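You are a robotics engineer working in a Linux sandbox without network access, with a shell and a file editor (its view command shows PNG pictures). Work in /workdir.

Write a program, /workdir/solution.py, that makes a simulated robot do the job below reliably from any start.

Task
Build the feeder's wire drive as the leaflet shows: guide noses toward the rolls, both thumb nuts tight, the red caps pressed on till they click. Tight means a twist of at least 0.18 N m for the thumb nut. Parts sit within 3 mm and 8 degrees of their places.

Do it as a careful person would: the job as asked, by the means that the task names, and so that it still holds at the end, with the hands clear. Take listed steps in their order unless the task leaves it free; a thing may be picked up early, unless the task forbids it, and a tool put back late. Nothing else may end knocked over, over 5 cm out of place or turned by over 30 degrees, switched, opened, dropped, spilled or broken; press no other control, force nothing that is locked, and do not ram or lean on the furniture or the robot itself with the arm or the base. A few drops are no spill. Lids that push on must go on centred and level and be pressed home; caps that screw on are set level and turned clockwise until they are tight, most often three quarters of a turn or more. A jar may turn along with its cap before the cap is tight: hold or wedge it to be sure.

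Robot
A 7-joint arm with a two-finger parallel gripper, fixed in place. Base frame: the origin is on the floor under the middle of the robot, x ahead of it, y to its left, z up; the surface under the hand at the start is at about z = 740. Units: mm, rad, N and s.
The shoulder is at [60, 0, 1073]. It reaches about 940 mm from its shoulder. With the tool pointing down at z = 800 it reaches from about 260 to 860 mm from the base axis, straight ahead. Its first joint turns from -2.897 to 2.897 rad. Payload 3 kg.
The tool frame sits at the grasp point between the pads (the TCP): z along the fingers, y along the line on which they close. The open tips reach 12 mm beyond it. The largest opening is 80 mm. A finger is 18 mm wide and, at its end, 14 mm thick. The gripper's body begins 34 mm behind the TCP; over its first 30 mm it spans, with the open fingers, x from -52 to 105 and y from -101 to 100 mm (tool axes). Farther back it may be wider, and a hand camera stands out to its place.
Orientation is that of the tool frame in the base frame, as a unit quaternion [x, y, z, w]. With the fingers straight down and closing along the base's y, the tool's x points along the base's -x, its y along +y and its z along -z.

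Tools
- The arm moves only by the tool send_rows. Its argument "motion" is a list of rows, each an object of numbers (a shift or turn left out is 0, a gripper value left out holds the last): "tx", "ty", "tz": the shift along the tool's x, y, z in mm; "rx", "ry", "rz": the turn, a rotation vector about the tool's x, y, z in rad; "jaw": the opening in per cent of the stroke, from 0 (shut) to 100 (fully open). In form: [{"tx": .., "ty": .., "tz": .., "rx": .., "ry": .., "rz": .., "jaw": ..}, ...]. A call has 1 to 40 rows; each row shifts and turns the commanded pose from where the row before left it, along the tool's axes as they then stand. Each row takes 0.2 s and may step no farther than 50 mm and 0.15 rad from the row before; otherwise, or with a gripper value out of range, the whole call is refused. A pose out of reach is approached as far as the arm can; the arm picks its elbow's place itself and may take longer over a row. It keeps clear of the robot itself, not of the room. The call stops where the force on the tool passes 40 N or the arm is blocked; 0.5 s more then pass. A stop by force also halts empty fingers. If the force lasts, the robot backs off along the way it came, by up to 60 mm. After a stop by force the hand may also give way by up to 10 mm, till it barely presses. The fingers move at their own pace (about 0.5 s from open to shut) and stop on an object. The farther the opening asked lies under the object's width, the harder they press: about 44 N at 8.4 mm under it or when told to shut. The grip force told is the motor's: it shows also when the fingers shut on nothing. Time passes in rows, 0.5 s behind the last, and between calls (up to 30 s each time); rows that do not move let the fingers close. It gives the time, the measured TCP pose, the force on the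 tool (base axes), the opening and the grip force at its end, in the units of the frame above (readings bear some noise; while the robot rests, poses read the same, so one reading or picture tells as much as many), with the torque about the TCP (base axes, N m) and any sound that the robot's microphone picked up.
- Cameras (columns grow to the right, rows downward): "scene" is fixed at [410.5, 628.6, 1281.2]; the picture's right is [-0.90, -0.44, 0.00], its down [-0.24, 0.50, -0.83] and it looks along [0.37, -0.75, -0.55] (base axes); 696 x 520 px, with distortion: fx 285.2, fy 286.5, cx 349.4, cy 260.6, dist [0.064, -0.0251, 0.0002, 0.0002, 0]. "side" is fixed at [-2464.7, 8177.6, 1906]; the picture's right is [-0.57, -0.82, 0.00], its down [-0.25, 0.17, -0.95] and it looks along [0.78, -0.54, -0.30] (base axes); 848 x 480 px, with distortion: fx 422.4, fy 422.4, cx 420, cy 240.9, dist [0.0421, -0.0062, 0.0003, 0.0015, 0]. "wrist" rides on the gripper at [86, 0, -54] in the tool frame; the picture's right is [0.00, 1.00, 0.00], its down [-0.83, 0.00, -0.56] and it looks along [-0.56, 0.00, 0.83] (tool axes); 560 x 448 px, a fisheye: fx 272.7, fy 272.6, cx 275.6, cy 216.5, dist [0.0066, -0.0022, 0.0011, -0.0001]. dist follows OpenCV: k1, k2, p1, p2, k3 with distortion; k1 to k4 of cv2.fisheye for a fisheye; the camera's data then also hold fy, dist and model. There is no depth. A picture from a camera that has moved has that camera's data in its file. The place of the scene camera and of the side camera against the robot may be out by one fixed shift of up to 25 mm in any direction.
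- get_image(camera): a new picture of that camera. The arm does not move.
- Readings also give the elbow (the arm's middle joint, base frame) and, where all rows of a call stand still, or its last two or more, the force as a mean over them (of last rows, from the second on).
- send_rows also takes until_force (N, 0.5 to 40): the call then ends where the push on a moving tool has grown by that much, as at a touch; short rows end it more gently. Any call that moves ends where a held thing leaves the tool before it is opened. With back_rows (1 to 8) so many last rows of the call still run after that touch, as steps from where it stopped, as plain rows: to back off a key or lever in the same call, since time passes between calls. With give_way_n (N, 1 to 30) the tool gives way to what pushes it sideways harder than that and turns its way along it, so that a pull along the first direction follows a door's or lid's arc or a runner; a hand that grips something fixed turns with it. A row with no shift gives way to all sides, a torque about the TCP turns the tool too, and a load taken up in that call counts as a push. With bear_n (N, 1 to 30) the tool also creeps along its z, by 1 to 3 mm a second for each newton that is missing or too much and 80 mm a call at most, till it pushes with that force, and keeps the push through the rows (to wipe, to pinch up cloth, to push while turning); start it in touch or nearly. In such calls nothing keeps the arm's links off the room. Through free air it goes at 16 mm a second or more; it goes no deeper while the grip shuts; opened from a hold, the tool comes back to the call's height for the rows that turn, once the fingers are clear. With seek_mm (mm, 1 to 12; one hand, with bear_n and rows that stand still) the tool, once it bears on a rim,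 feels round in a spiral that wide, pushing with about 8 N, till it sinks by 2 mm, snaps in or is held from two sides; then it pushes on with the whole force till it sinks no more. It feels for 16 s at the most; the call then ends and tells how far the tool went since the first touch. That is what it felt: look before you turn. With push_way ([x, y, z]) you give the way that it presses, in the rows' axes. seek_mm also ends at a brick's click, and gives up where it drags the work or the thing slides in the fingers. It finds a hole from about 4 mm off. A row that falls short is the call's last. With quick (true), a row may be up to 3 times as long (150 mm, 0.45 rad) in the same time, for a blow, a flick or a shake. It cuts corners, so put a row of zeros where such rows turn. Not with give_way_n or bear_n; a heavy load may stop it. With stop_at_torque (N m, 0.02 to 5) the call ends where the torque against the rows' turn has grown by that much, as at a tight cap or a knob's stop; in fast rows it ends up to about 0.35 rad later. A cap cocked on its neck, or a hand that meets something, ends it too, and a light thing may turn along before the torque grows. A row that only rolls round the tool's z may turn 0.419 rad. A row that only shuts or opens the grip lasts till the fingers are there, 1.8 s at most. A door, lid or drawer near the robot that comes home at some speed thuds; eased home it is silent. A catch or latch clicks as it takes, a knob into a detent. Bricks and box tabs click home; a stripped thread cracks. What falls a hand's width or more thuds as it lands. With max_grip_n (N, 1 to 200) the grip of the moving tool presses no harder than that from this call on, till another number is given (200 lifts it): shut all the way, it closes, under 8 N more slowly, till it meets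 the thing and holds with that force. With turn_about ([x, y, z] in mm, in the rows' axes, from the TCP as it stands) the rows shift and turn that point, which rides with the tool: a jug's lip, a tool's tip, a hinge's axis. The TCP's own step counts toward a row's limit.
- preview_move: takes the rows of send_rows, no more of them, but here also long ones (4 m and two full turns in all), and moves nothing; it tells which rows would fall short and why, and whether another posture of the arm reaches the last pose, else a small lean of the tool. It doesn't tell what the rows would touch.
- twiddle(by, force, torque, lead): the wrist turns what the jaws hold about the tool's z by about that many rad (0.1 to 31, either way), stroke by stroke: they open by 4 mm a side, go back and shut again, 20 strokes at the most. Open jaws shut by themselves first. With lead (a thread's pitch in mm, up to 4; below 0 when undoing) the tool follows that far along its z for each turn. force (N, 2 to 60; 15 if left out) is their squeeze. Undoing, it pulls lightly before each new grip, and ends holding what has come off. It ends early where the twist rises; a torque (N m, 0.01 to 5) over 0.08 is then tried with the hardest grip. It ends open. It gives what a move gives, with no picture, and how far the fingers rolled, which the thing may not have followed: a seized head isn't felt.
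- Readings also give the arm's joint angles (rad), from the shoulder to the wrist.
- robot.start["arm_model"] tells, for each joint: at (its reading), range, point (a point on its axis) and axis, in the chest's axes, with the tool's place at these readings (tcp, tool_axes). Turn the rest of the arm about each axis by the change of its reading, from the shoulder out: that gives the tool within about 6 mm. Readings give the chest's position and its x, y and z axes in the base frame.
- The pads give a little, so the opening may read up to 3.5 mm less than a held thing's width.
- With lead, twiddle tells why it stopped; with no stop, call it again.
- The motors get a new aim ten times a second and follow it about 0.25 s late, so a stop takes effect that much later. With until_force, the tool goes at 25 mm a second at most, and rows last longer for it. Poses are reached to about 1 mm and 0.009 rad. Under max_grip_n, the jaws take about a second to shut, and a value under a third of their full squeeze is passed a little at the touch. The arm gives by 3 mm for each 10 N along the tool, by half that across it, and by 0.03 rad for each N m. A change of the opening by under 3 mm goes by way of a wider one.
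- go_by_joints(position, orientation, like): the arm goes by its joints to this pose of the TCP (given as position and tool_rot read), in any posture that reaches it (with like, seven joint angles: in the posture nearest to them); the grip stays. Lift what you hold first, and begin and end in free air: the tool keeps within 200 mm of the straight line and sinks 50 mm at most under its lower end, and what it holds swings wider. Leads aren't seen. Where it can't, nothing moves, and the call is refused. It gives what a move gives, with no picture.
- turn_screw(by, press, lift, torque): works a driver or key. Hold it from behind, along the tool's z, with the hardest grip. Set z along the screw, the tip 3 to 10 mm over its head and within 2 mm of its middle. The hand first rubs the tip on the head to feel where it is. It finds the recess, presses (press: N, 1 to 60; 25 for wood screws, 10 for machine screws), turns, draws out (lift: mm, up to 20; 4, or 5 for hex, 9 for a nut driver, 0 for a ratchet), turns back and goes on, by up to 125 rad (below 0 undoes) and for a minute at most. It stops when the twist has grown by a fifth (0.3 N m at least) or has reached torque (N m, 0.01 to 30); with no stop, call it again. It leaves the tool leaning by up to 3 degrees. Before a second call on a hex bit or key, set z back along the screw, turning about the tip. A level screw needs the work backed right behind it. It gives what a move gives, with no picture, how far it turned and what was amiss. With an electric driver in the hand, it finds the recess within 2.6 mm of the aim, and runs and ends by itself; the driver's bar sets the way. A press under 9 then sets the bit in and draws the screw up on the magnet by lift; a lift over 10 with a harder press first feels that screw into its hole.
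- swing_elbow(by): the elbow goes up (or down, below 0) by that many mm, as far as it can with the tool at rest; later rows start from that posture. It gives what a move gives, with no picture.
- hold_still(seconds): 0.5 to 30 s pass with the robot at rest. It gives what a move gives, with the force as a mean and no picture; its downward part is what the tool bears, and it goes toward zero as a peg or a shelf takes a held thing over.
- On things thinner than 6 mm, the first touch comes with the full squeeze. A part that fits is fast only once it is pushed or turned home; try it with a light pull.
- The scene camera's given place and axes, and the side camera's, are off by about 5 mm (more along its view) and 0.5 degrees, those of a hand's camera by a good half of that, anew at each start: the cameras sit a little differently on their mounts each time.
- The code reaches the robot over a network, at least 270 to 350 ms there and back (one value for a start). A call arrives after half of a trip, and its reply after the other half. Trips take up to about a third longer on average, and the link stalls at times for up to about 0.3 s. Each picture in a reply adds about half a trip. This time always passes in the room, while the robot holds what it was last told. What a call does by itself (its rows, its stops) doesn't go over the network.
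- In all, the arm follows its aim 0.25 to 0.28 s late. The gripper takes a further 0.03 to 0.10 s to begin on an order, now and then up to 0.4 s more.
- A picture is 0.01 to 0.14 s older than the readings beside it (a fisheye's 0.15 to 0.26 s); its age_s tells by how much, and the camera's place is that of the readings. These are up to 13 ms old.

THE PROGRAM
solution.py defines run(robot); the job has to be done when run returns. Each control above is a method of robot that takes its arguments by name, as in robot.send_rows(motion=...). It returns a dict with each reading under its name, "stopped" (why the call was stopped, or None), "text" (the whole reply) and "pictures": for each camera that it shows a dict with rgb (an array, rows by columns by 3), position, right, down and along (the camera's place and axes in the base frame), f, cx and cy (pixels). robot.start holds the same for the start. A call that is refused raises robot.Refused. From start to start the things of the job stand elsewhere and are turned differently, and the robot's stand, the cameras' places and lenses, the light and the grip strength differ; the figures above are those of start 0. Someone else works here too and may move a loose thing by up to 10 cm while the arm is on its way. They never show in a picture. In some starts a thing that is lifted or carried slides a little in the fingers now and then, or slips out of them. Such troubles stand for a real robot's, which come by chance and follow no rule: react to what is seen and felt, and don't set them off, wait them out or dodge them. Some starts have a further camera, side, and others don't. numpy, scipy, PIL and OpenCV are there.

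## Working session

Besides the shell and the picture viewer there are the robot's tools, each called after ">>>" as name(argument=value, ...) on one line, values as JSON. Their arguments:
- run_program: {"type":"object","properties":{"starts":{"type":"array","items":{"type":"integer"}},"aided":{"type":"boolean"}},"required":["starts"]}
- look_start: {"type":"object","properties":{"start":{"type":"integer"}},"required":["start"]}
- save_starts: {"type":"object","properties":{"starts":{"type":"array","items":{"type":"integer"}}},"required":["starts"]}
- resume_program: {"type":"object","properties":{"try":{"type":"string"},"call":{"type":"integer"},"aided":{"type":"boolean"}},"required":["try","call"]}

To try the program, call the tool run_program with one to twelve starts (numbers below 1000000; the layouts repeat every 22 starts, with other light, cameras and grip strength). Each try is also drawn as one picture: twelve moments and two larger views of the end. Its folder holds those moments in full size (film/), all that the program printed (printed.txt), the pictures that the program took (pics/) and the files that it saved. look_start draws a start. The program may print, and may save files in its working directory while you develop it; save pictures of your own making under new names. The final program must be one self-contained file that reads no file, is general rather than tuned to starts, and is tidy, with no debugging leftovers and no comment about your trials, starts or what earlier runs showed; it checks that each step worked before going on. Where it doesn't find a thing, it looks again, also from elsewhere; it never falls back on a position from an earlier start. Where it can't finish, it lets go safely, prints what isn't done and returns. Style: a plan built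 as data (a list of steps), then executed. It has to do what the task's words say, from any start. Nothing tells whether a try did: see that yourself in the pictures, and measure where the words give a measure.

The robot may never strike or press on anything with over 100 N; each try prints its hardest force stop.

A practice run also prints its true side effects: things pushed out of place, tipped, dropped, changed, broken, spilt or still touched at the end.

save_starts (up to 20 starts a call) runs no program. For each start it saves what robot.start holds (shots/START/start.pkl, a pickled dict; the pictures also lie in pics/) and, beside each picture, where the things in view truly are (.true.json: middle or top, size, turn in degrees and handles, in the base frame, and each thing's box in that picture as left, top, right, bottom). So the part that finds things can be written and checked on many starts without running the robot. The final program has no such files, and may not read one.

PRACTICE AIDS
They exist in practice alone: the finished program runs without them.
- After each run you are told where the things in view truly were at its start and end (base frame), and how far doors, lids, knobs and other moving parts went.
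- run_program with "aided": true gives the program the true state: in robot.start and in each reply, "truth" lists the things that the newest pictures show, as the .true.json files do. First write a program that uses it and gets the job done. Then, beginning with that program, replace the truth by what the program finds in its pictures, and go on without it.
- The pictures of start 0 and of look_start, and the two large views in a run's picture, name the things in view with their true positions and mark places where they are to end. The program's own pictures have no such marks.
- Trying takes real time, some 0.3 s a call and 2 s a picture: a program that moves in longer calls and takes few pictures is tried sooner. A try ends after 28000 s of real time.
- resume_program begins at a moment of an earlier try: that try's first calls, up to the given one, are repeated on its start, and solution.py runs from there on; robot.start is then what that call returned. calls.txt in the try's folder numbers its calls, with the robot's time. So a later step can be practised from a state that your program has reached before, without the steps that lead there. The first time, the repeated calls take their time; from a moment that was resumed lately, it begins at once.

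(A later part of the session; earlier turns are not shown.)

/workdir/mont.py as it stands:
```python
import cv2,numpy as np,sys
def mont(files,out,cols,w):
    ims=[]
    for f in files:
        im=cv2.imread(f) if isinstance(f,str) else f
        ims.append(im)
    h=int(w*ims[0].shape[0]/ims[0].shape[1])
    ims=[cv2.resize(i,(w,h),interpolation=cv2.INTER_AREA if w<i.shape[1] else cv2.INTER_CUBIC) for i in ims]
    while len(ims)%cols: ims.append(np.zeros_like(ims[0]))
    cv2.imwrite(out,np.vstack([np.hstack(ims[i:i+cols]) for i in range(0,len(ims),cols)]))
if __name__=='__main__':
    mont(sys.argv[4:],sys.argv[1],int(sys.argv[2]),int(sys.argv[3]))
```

View /workdir/tmp/a.png

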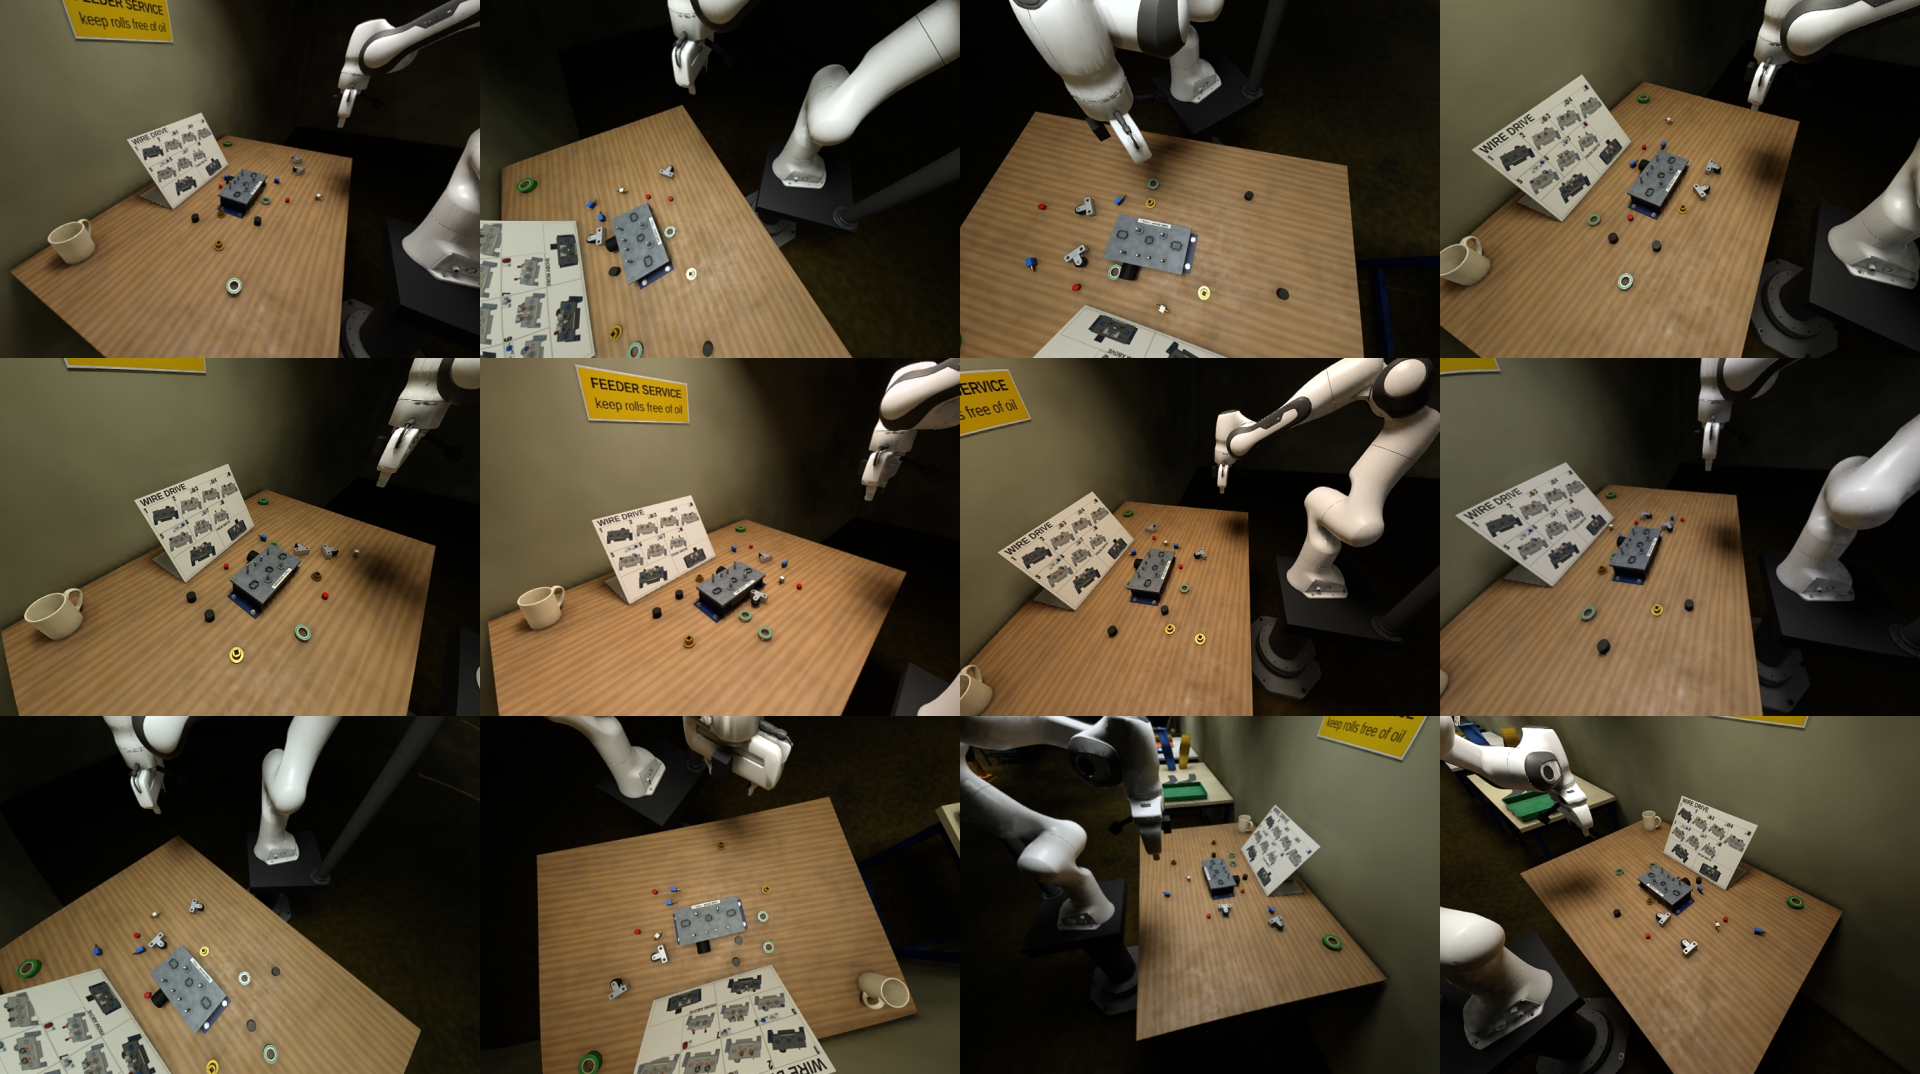

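View /workdir/tmp/b.png

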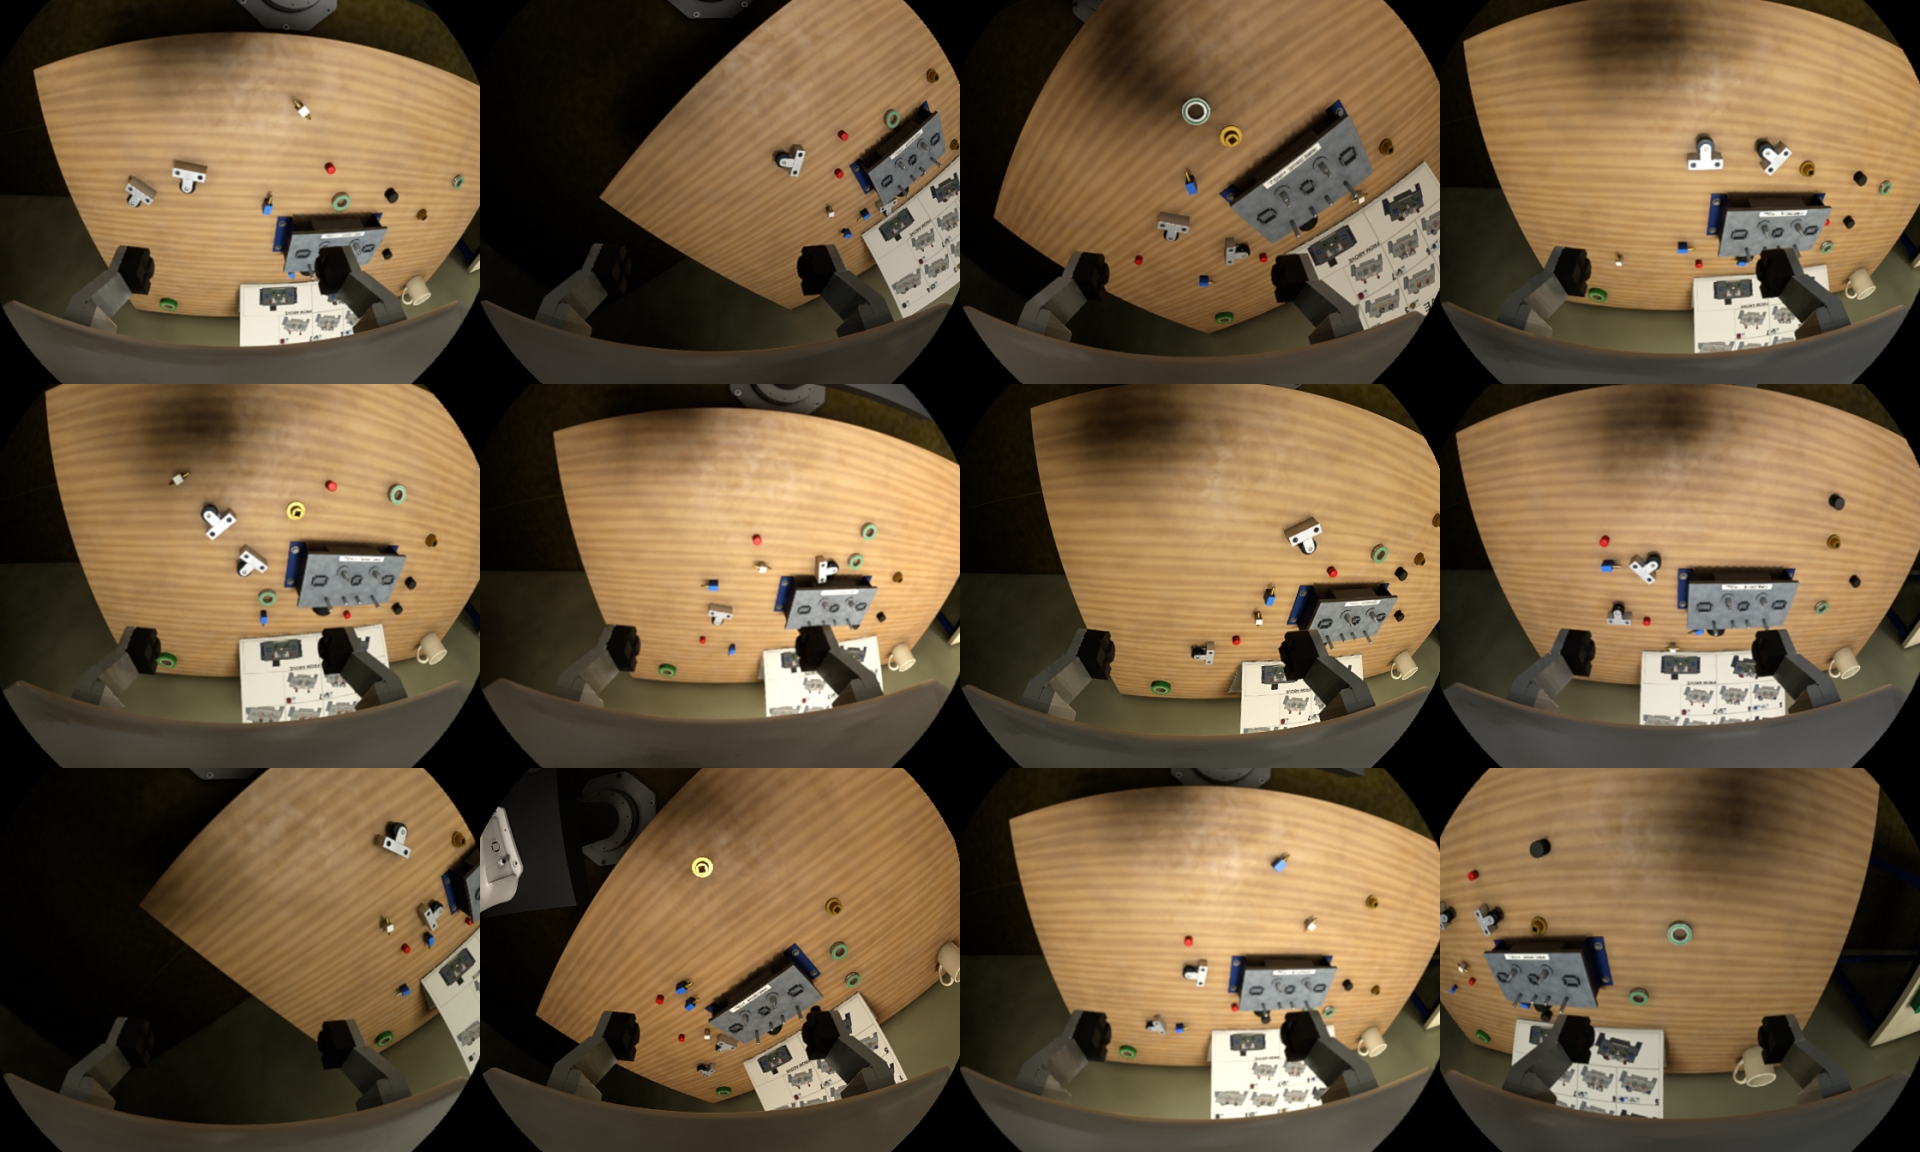

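```bash
cd /workdir; cat > geo.py <<'E'
import numpy as np, cv2, json, pickle
from scipy.spatial.transform import Rotation as Rot
class Cam:
    def __init__(s,p):
        s.rgb=p.get('rgb'); s.o=np.array(p['position'],float)
        R=np.array([p['right'],p['down'],p['along']],float).T
        u,_,v=np.linalg.svd(R); s.R=u@v
        s.K=np.array([[p['f'],0,p['cx']],[0,p.get('fy',p['f']),p['cy']],[0,0,1.]])
        s.d=np.array(p.get('dist',[0,0,0,0,0]),float); s.fish=p.get('model')=='fisheye'
    def proj(s,P):
        P=np.asarray(P,float); q=(P-s.o)@s.R
        x,y,z=q[...,0],q[...,1],q[...,2]
        if s.fish:
            r=np.hypot(x,y)+1e-12; t=np.arctan2(r,z); k=s.d; t2=t*t
            g=t*(1+t2*(k[0]+t2*(k[1]+t2*(k[2]+t2*k[3]))))/r; a,b=x*g,y*g
        else:
            a,b=x/z,y/z; r2=a*a+b*b; k1,k2,p1,p2,k3=s.d
            g=1+r2*(k1+r2*(k2+r2*k3)); a,b=a*g+2*p1*a*b+p2*(r2+2*a*a),b*g+p1*(r2+2*b*b)+2*p2*a*b
        return np.stack([s.K[0,0]*a+s.K[0,2],s.K[1,1]*b+s.K[1,2]],-1)
    def ray(s,uv):
        uv=np.asarray(uv,float); sh=uv.shape[:-1]
        if s.fish:
            a=(uv[...,0]-s.K[0,2])/s.K[0,0]; b=(uv[...,1]-s.K[1,2])/s.K[1,1]
            rd=np.hypot(a,b)+1e-12; t=rd.copy(); k=s.d
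            for _ in range(6):
                t2=t*t; t=rd/(1+t2*(k[0]+t2*(k[1]+t2*(k[2]+t2*k[3]))))
            d=np.stack([a/rd*np.sin(t),b/rd*np.sin(t),np.cos(t)],-1)
        else:
            n=cv2.undistortPoints(uv.reshape(-1,1,2),s.K,s.d).reshape(sh+(2,))
            d=np.concatenate([n,np.ones(sh+(1,))],-1); d/=np.linalg.norm(d,axis=-1,keepdims=True)
        return d@s.R.T
    def onz(s,uv,z):
        d=s.ray(uv); return s.o+d*((z-s.o[2])/d[...,2])[...,None]
def load(png):
    p=json.load(open(png[:-4]+'.json')); p['rgb']=cv2.imread(png)[...,::-1].copy(); return Cam(p)
def tri(obs):
    A=np.zeros((3,3));b=np.zeros(3)
    for c,uv in obs:
        d=c.ray(uv); M=np.eye(3)-np.outer(d,d); A+=M; b+=M@c.o
    P=np.linalg.solve(A,b); return P,[np.round(c.proj(P)-uv,1) for c,uv in obs]
def ortho(c,o,ex,ey,w,h,res):
    u,v=np.meshgrid((np.arange(int(w/res))+.5)*res-w/2,(np.arange(int(h/res))+.5)*res-h/2)
    P=np.asarray(o,float)+u[...,None]*np.asarray(ex,float)+v[...,None]*np.asarray(ey,float)
    m=c.proj(P).astype(np.float32)
    return cv2.remap(c.rgb,m[...,0],m[...,1],cv2.INTER_CUBIC)
E
python3 - <<'E'
from geo import *
s=load('shots/0/pics/000_scene.png'); w=load('shots/0/pics/000_wrist.png'); s2=load('shots/22/pics/000_scene.png')
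print(s.onz([[331,232],[250,301],[208,287]],740), w.onz([[280,332]],740))
for z in (900,950,1000): print(z,s.onz([[184,203],[293,164]],z))
for z in (780,790,800): print(z,s.onz([[316,281],[349,245],[388,254],[362,292]],z),w.onz([[341,273],[446,264],[334,318]],z))
print(s.onz([[16,396],[326,198],[507,228],[490,519]],740))
E
```

```text
[[ 928.95787301 -254.54604728  740.        ]
 [ 930.86469645  204.9938675   740.        ]
 [1085.43413112  211.11980483  740.        ]] [[ 909.481264   -209.84503883  740.        ]]
900 [[1318.1150739    47.96450042  900.        ]
 [1277.8024987  -515.42107981  900.        ]]
950 [[1199.06797606  124.12340645  950.        ]
 [1164.04298942 -365.36584898  950.        ]]
1000 [[1080.02087823  200.28231248 1000.        ]
 [1050.28348015 -215.31061816 1000.        ]]
780 [[ 783.43202977   89.0110091   780.        ]
 [ 788.28599438 -133.90308422  780.        ]
 [ 647.70162714 -138.60766901  780.        ]
 [ 645.3332014    75.14313839  780.        ]] [[ 655.07273832 -106.42307475  780.        ]
 [ 647.80595796  111.33578103  780.        ]
 [ 793.81167307  -97.92085158  780.        ]]
790 [[ 775.99124705   99.77695066  790.        ]
 [ 780.7483648  -118.68953505  790.        ]
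 [ 642.96895302 -123.30025343  790.        ]
 [ 640.64778238   86.1857733   790.        ]] [[ 644.61246355 -109.92067466  790.        ]
 [ 637.56907023  101.14408779  790.        ]
 [ 779.08644488 -101.6798171   790.        ]]
800 [[ 768.55046433  110.54289222  800.        ]
 [ 773.21073522 -103.47598588  800.        ]
 [ 638.23627889 -107.99283784  800.        ]
 [ 635.96236336   97.2284082   800.        ]] [[ 634.15218878 -113.41827458  800.        ]
 [ 627.33218249   90.95239456  800.        ]
 [ 764.36121669 -105.43878262  800.        ]]
[[1145.6012368   614.9278989   740.        ]
 [1130.54123945 -561.87743667  740.        ]
 [ 303.4503552  -597.07637436  740.        ]
 [ 296.27406327  405.59644051  740.        ]]
```

```bash
cd /workdir; cat > base.py <<'E'
import numpy as np, cv2, json, time
from scipy.spatial.transform import Rotation as Rot

DOWN=np.diag([-1.,1.,-1.])
def Rz(a): return Rot.from_rotvec([0,0,a]).as_matrix()
def Ry(a): return Rot.from_rotvec([0,a,0]).as_matrix()
def tool(yaw,pitch=0): return Rz(yaw)@Ry(-pitch)@DOWN
class Arm:
    def __init__(s,robot):
        s.r=robot; s.take(robot.start)
    def take(s,rep):
        s.rep=rep; s.p=np.array(rep['position'],float); s.R=Rot.from_quat(rep['tool_rot']).as_matrix(); return rep
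    def rows(s,p0,R0,p1,R1,step=40,turn=0.12):
        rv=Rot.from_matrix(R0.T@R1).as_rotvec()
        n=int(max(1,np.ceil(np.linalg.norm(p1-p0)/step),np.ceil(np.linalg.norm(rv)/turn)))
        out=[];R=R0
        for i in range(n):
            t=R.T@(p1-p0)/n; r=rv/n
            out.append(dict(tx=t[0],ty=t[1],tz=t[2],rx=r[0],ry=r[1],rz=r[2])); R=R@Rot.from_rotvec(r).as_matrix()
        return [{k:float(v) for k,v in o.items()} for o in out]
    def go(s,p,R=None,jaw=None,step=40,**kw):
        R=s.R if R is None else R
        rows=s.rows(s.p,s.R,np.array(p,float),R,step)
        if jaw is not None: rows[0]['jaw']=jaw/0.8
        for i in range(0,len(rows),40):
            rep=s.take(s.r.send_rows(motion=rows[i:i+40],**kw))
        e=s.p-p; a=Rot.from_matrix(s.R@R.T).as_rotvec()
        print('go',np.round(p,1),'err',np.round(e,2),np.round(a,4),rep['stopped'],rep['time'],rep['force'],rep['gripper_width'],list(rep.get('pictures',{})))
        return rep
E
cat base.py > solution.py; cat >> solution.py <<'E'
CAM=np.array([86,0,-54.])
def run(robot):
    a=Arm(robot)
    print(json.dumps(robot.start.get('truth')))
    def view(c,yaw,pitch):
        R=tool(np.radians(yaw),np.radians(pitch)); t=time.time()
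        rep=a.go(np.array(c,float)-R@CAM,R); t1=time.time()
        r=robot.get_image(camera='wrist'); print('real',t1-t,time.time()-t1)
        return rep,r
    rep,r=view([620,0,1080],0,0); print(rep['text']); print(rep.keys()); print(r['text']); print(r.keys())
    view([760,0,1000],0,45)
    for y in (140,0,-140): view([840,y,990],0,45)
    for y in (-140,0,140): view([800,y,910],0,45)
    view([780,140,1000],0,45)
    view([690,0,1000],0,0)
    view([690,0,950],0,-10)
    view([660,50,920],0,0)
    view([660,-50,920],0,0)
    view([600,-50,920],0,0)
    view([600,50,920],0,0)
E
```

```text
(no output)
```

>>> run_program(starts=[0], aided=true)

```text
start 0: the program ran to its end; ended at 33 s after 30 calls; force stops 0; side effects: none; picture: runs/004_start0/film.png
truly, at the start (base frame, mm): roll hub middle [653.0, 278.0, 750.0], turned 0.0 degrees; drive roll middle [597.0, 0.0, 747.0], turned -134.0 degrees; end guide middle [593.0, -157.0, 753.0], turned 167.0 degrees; pressure arm middle [537.0, -305.0, 754.0], turned 76.0 degrees; roll hub middle [724.0, 151.0, 750.0], turned -52.0 degrees; drive roll middle [546.0, 372.0, 747.0], turned 148.0 degrees; end guide middle [838.0, -70.0, 753.0], turned 24.0 degrees; pressure arm middle [575.0, -417.0, 754.0], turned 48.0 degrees; twin guide middle [408.0, -115.0, 753.0], turned 46.0 degrees; thumb nut middle [794.0, 217.0, 752.0], turned -159.0 degrees; keeper cap middle [821.0, -3.0, 749.0], turned 179.0 degrees; thumb nut middle [581.0, 127.0, 752.0], turned -138.0 degrees; keeper cap middle [517.0, -44.0, 749.0], turned 139.0 degrees
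truly, at the end (base frame, mm): roll hub middle [653.0, 278.0, 750.0], turned 0.0 degrees; drive roll middle [597.0, 0.0, 747.0], turned -134.0 degrees; end guide middle [593.0, -157.0, 753.0], turned 167.0 degrees; pressure arm middle [537.0, -305.0, 754.0], turned 76.0 degrees; roll hub middle [724.0, 151.0, 750.0], turned -52.0 degrees; drive roll middle [546.0, 372.0, 747.0], turned 148.0 degrees; pressure arm middle [575.0, -417.0, 754.0], turned 48.0 degrees; twin guide middle [408.0, -115.0, 753.0], turned 46.0 degrees; thumb nut middle [794.0, 217.0, 752.0], turned -159.0 degrees; keeper cap middle [821.0, -3.0, 749.0], turned 179.0 degrees; thumb nut middle [581.0, 127.0, 752.0], turned -138.0 degrees; keeper cap middle [517.0, -44.0, 749.0], turned 139.0 degrees; leaflet middle [999.0, 0.0, 873.0], turned -91.0 degrees
st position: [-0.1, 0.1, 1073.0]
chest axes: [[1.0, 0.0, 0.0001], [0.0, 1.0, 0.0], [-0.0001, 0.0, 1.0]]
dict_keys(['stopped', 'text', 'time', 'position', 'tool_rot', 'force', 'wrist_torque', 'gripper_width', 'finger_force', 'joint angles', 'elbow', "joints allow a turn about the tool's z of", 'chest position', 'chest axes', 'truth', 'pictures'])
taken
dict_keys(['stopped', 'text', 'taken', 'truth', 'pictures'])
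go [ 859.     0.  1022.6] err [ 0.71 -2.5   2.27] [ 0.0066 -0.0005  0.0049] None 5.6 [0.2, -0.1, 0.7] 80.0 []
real 0.6211838722229004 0.9910295009613037
go [ 939.   140.  1012.6] err [-0.39  2.5  -2.53] [-0.0011 -0.0005 -0.0026] None 8.0 [-0.2, 0.4, 0.0] 80.0 []
real 0.5603981018066406 0.7356207370758057
go [ 939.     0.  1012.6] err [-1.09 -1.4   1.07] [ 0.0018 -0.0031  0.0008] None 10.2 [-0.9, 1.1, 1.0] 80.0 []
real 0.45809173583984375 0.6954834461212158
go [ 939.  -140.  1012.6] err [ 0.11 -1.    2.07] [ 0.0018 -0.0023  0.0008] None 12.3 [0.2, 0.8, 0.0] 80.0 []
real 0.46637821197509766 0.8788816928863525
go [ 899.  -140.   932.6] err [-0.29 -0.8   0.07] [-0.0048  0.0014 -0.0041] None 14.2 [-0.9, 0.4, 0.3] 80.0 []
real 0.4139389991760254 0.6857597827911377
go [899.    0.  932.6] err [-2.19  1.7  -1.13] [-0.0048  0.0058 -0.0041] None 16.3 [0.3, -0.4, -0.5] 80.0 []
real 0.46182775497436523 0.6972048282623291
go [899.  140.  932.6] err [ 1.21 -2.2   1.87] [ 0.0026 -0.0005 -0.0011] None 18.4 [0.8, -0.3, 0.6] 80.0 []
real 0.5090584754943848 0.9185872077941895
go [ 879.   140.  1022.6] err [ 0.71  1.   -0.93] [ 0.0037 -0.0005  0.0015] None 20.3 [0.0, 0.6, -0.1] 80.0 []
real 0.5294997692108154 0.7472825050354004
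go [776.   0. 946.] err [0.8 0.2 2.5] [ 0.    -0.004  0.002] None 23.1 [-0.7, -0.2, 0.2] 80.0 []
real 0.6362488269805908 0.8434534072875977
go [765.3   0.  881.9] err [ 0.78 -0.6  -1.99] [-0.0038  0.0017  0.0023] None 24.7 [-0.2, 0.9, 0.2] 80.0 []
real 0.4851088523864746 0.6907787322998047
go [746.  50. 866.] err [-2.2 -0.8 -0.4] [ 0.002  0.    -0.002] None 26.4 [0.5, -0.9, -1.0] 80.0 []
real 0.3650088310241699 0.7411086559295654
go [746. -50. 866.] err [ 0.9  0.6 -1. ] [ 0.006  0.002 -0.002] None 28.3 [0.5, 0.3, 0.5] 80.0 []
real 0.42151880264282227 0.7079041004180908
go [686. -50. 866.] err [0.  0.5 0.3] [-0.006 -0.004 -0.002] None 30.4 [0.8, 0.1, -0.3] 80.0 []
real 0.6036159992218018 0.7405214309692383
go [686.  50. 866.] err [-1.1 -0.4 -1. ] [-0.002  0.002  0.004] None 32.2 [-0.8, -0.4, 0.9] 80.0 []
real 0.4206972122192383 0.7326009273529053
```

```bash
cd /workdir; ls runs/004_start0 runs/004_start0/pics runs/004_start0/film; head -c 4500 runs/004_start0/printed.txt | tail -c 1500; head -c 1200 runs/004_start0/calls.txt
```

```text
runs/004_start0:
calls.txt
film
film.png
pics
printed.txt
solution.py

runs/004_start0/film:
00_0s.png
01_6s.png
02_6s.png
03_12s.png
04_12s.png
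05_18s.png
06_18s.png
07_23s.png
08_23s.png
09_29s.png
10_29s.png
11_33s.png

runs/004_start0/pics:
000_scene.json
000_scene.png
000_side.json
000_side.png
000_wrist.json
000_wrist.png
002_wrist.json
002_wrist.png
005_wrist.json
005_wrist.png
007_wrist.json
007_wrist.png
009_wrist.json
009_wrist.png
012_wrist.json
012_wrist.png
014_wrist.json
014_wrist.png
016_wrist.json
016_wrist.png
019_wrist.json
019_wrist.png
021_wrist.json
021_wrist.png
023_wrist.json
023_wrist.png
026_wrist.json
026_wrist.png
028_wrist.json
028_wrist.png
030_wrist.json
030_wrist.png
033_wrist.json
033_wrist.png
035_wrist.json
035_wrist.png
6207370758057
go [ 939.     0.  1012.6] err [-1.09 -1.4   1.07] [ 0.0018 -0.0031  0.0008] None 10.2 [-0.9, 1.1, 1.0] 80.0 []
real 0.45809173583984375 0.6954834461212158
go [ 939.  -140.  1012.6] err [ 0.11 -1.    2.07] [ 0.0018 -0.0023  0.0008] None 12.3 [0.2, 0.8, 0.0] 80.0 []
real 0.46637821197509766 0.8788816928863525
go [ 899.  -140.   932.6] err [-0.29 -0.8   0.07] [-0.0048  0.0014 -0.0041] None 14.2 [-0.9, 0.4, 0.3] 80.0 []
real 0.4139389991760254 0.6857597827911377
go [899.    0.  932.6] err [-2.19  1.7  -1.13] [-0.0048  0.0058 -0.0041] None 16.3 [0.3, -0.4, -0.5] 80.0 []
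real 0.46182775497436523 0.6972048282623291
go [899.  140.  932.6] err [ 1.21 -2.2   1.87] [ 0.0026 -0.0005 -0.0011] None 18.4 [0.8, -0.3, 0.6] 80.0 []
real 0.5090584754943848 0.9185872077941895
go [ 879.   140.  1022.6] err [ 0.71  1.   -0.93] [ 0.0037 -0.0005  0.0015] None 20.3 [0.0, 0.6, -0.1] 80.0 []
real 0.5294997692108154 0.7472825050354004
go [776.   0. 946.] err [0.8 0.2 2.5] [ 0.    -0.004  0.002] None 23.1 [-0.7, -0.2, 0.2] 80.0 []
real 0.6362488269805908 0.8434534072875977
go [765.3   0.  881.9] err [ 0.78 -0.6  -1.99] [-0.0038  0.0017  0.0023] None 24.7 [-0.2, 0.9, 0.2] 80.0 []
real 0.4851088523864746 0.6907787322998047
go [746.  50. 866.] err [-2.2 -0.8 -0.4] [ 0.002  0.    -0.002] None 26.4 [0.5, -0.9, -1.0] 80.0 []
real 0.3650088310241699 0.7411086559295654
go [746. -50. 866.] err [ 0.9  0.6 -1. ] [ 0.006  0.002 -0.002] None 28.3 [0.5, 0.3, 0.5] 80.0 []
real 0.42151880264282227 0.7079041 2.7 s send_rows
2 3.1 s get_image
3 5.6 s send_rows
4 5.9 s get_image
5 8.0 s send_rows
6 8.3 s get_image
7 10.2 s send_rows
8 10.5 s get_image
9 12.3 s send_rows
10 12.6 s get_image
11 14.2 s send_rows
12 14.5 s get_image
13 16.3 s send_rows
14 16.6 s get_image
15 18.4 s send_rows
16 18.6 s get_image
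17 20.3 s send_rows
18 20.7 s get_image
19 23.1 s send_rows
20 23.4 s get_image
21 24.7 s send_rows
22 25.1 s get_image
23 26.4 s send_rows
24 26.8 s get_image
25 28.3 s send_rows
26 28.6 s get_image
27 30.4 s send_rows
28 30.7 s get_image
29 32.2 s send_rows
30 32.6 s get_image
```

View /workdir/runs/004_start0/film.png

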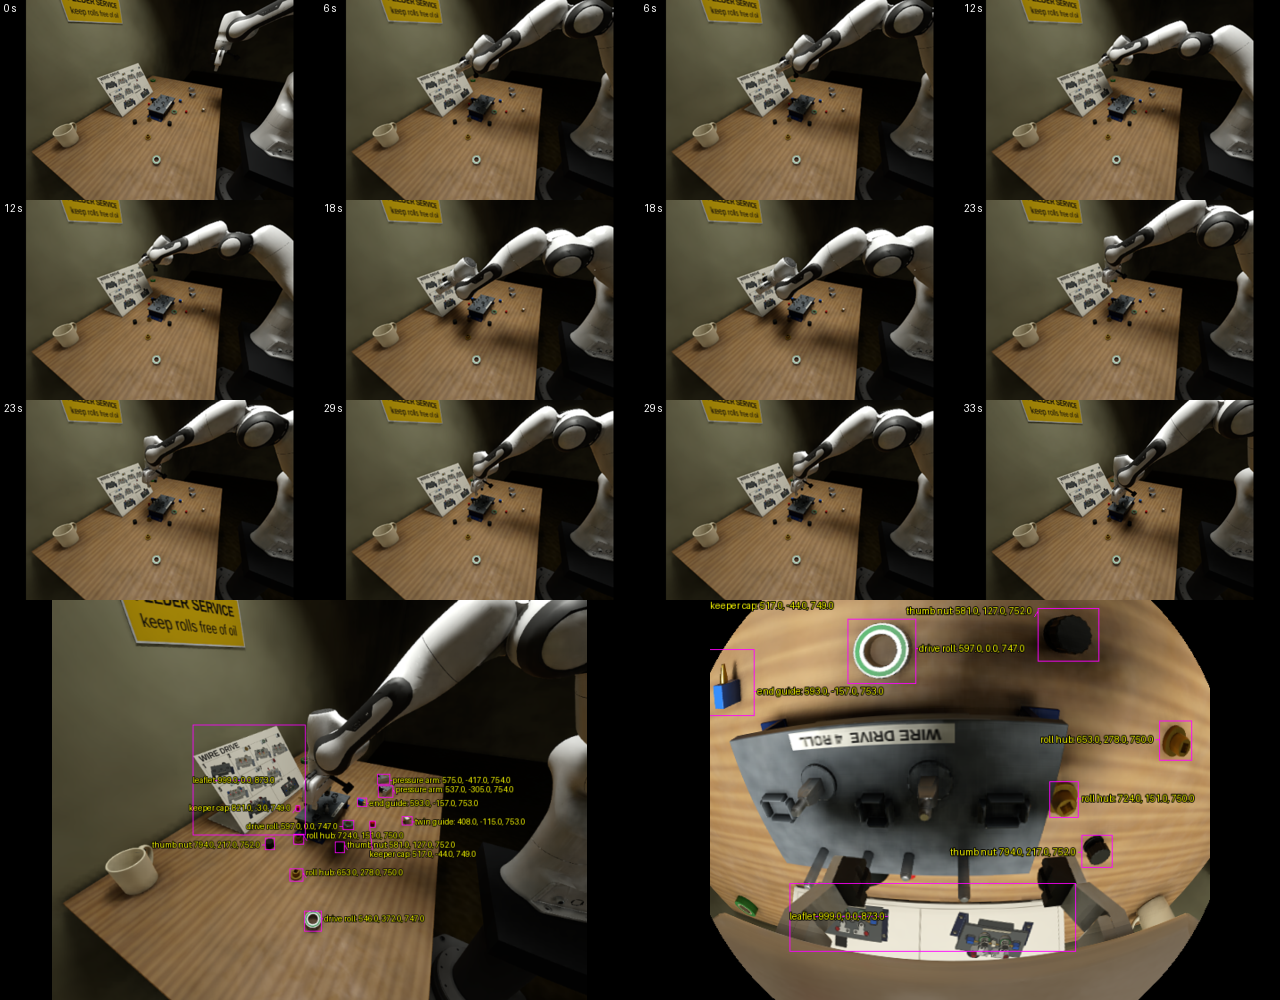

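```bash
cd /workdir; grep -v '^real' runs/004_start0/printed.txt | sed -n 2,18p; python3 - <<'E'
from geo import *
from mont import mont
a=np.radians(-1)
ex=np.array([np.sin(a),-np.cos(a),0]); t=np.radians(58); ey=-np.array([np.cos(t)*np.cos(a),np.cos(t)*np.sin(a),np.sin(t)])
o=np.array([999,0,873.])
im=ortho(load('runs/004_start0/pics/005_wrist.png'),o,ex,ey,450,330,0.33)
cv2.imwrite('tmp/a.png',im[...,::-1])
ims=[]
for n,u,v in (('007',-130,-70),('009',0,-70),('012',130,-70),('019',-130,70),('016',0,70),('014',130,70)):
    ims.append(ortho(load(f'runs/004_start0/pics/{n}_wrist.png'),o+ex*u+ey*v,ex,ey,200,190,0.3)[...,::-1])
mont(ims,'tmp/b.png',3,666)
E
```

```text
go [ 706.    0. 1026.] err [ 0.8  1.9 -0.6] [-0.002  0.004  0.   ] None 2.7 [-0.1, 0.0, -0.1] 80.0 []
time: 2.7
position: [706.8, 1.9, 1025.4]
tool_rot: [0.0, 1.0, -0.001, -0.002]
force: [-0.1, 0.0, -0.1]
wrist_torque: [-0.01, -0.02, -0.02]
gripper_width: 80.0
finger_force: 0.0
joint angles: [0.138, 0.342, -0.152, 1.73, 0.056, 1.077, -0.031]
elbow: [241.5, 11.0, 1342.7]
joints allow a turn about the tool's z of: [2.269, -3.665]
chest position: [-0.1, 0.1, 1073.0]
chest axes: [[1.0, 0.0, 0.0001], [0.0, 1.0, 0.0], [-0.0001, 0.0, 1.0]]
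dict_keys(['stopped', 'text', 'time', 'position', 'tool_rot', 'force', 'wrist_torque', 'gripper_width', 'finger_force', 'joint angles', 'elbow', "joints allow a turn about the tool's z of", 'chest position', 'chest axes', 'truth', 'pictures'])
taken
dict_keys(['stopped', 'text', 'taken', 'truth', 'pictures'])
go [ 859.     0.  1022.6] err [ 0.71 -2.5   2.27] [ 0.0066 -0.0005  0.0049] None 5.6 [0.2, -0.1, 0.7] 80.0 []
```

View /workdir/tmp/a.png

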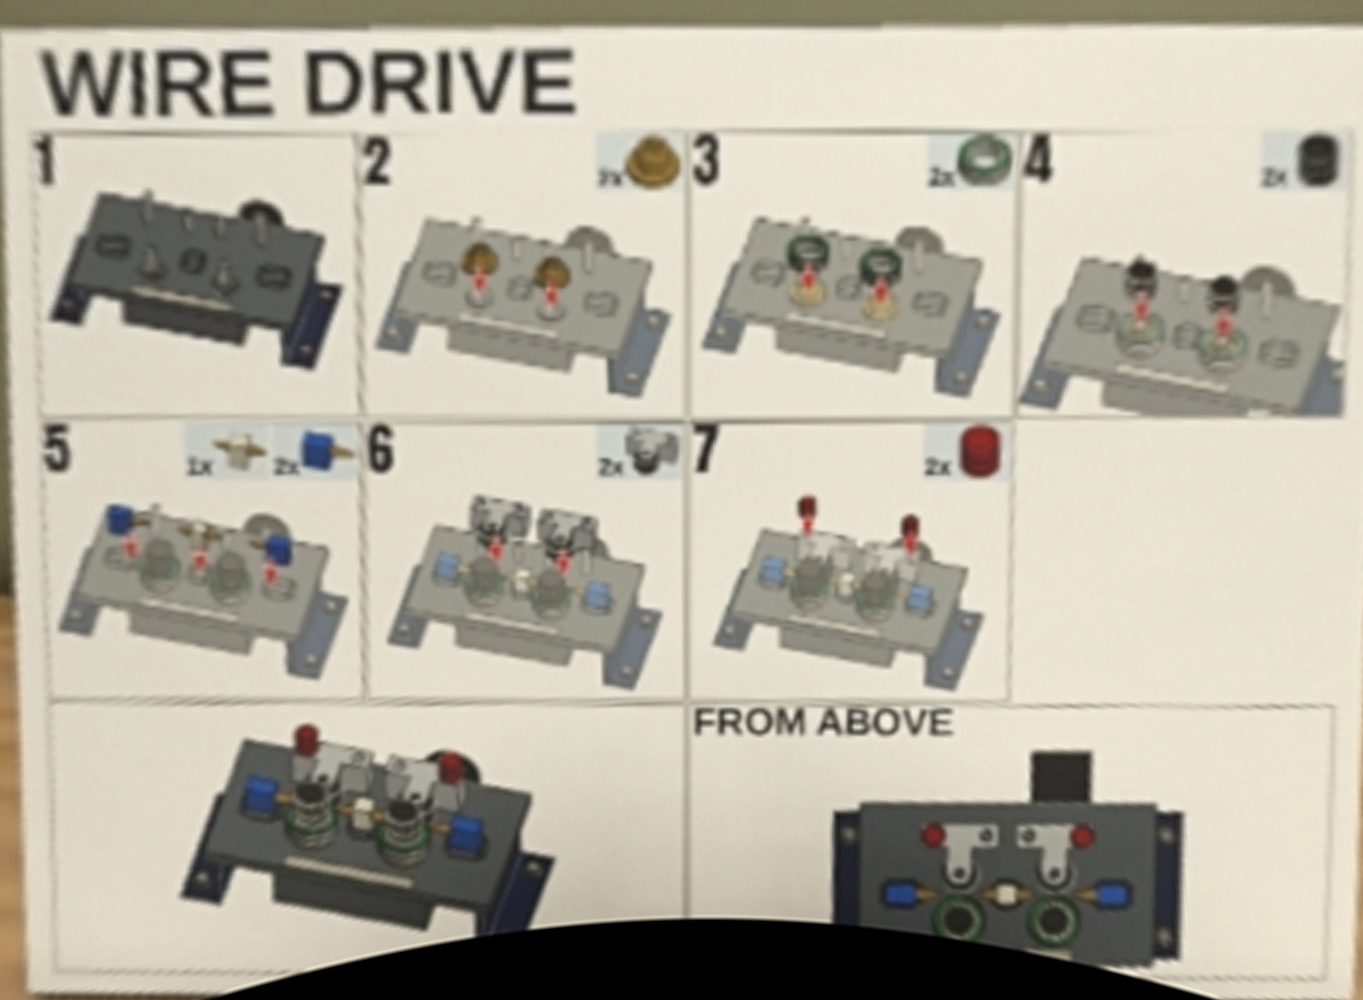

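View /workdir/tmp/b.png

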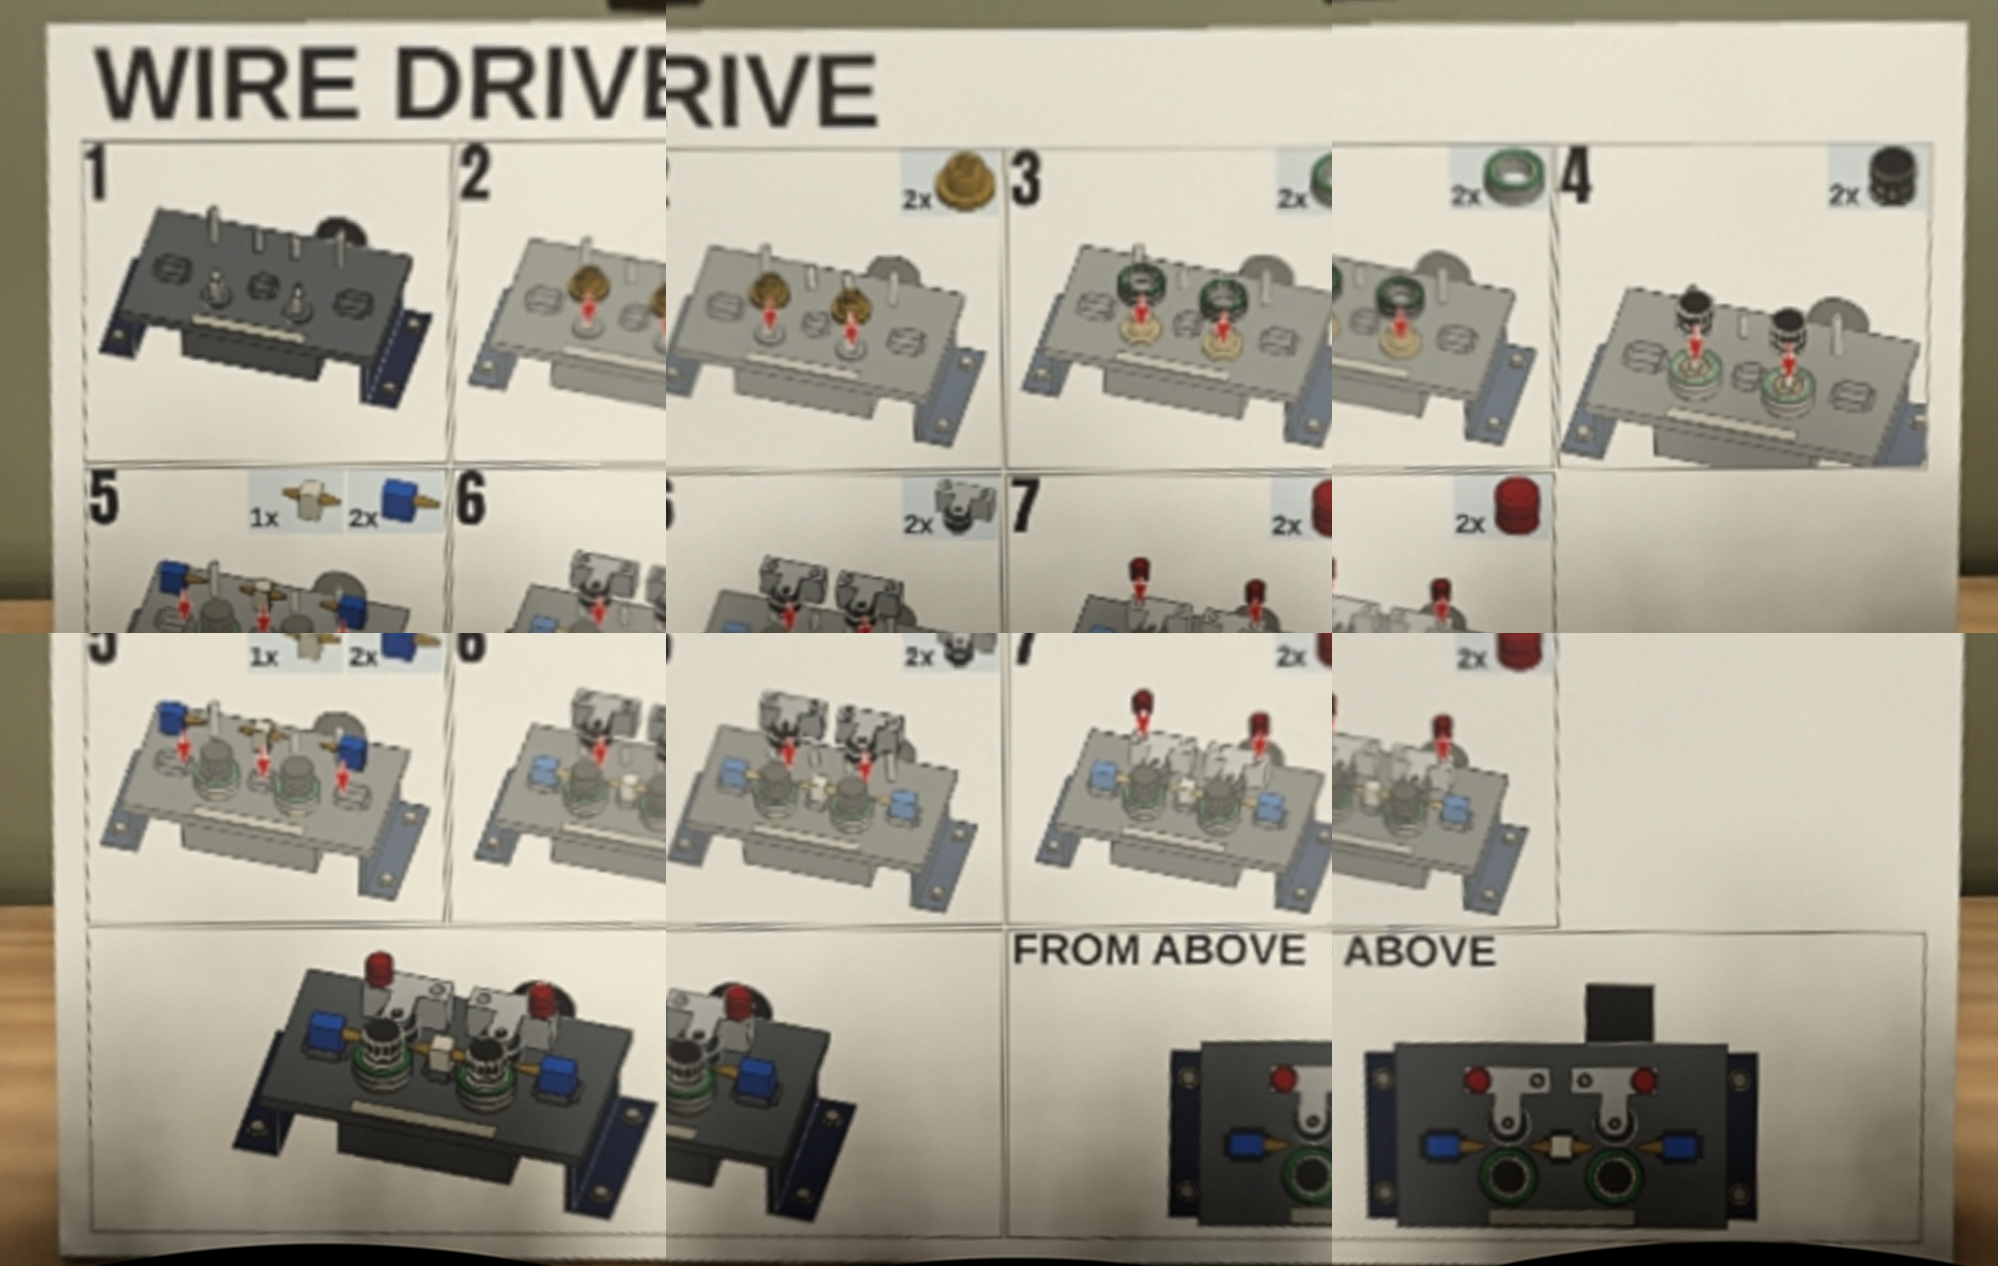

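```bash
cd /workdir; python3 mont.py tmp/a.png 2 1000 runs/004_start0/pics/0{23,26,28,33}_wrist.png
```

```text
(no output)
```

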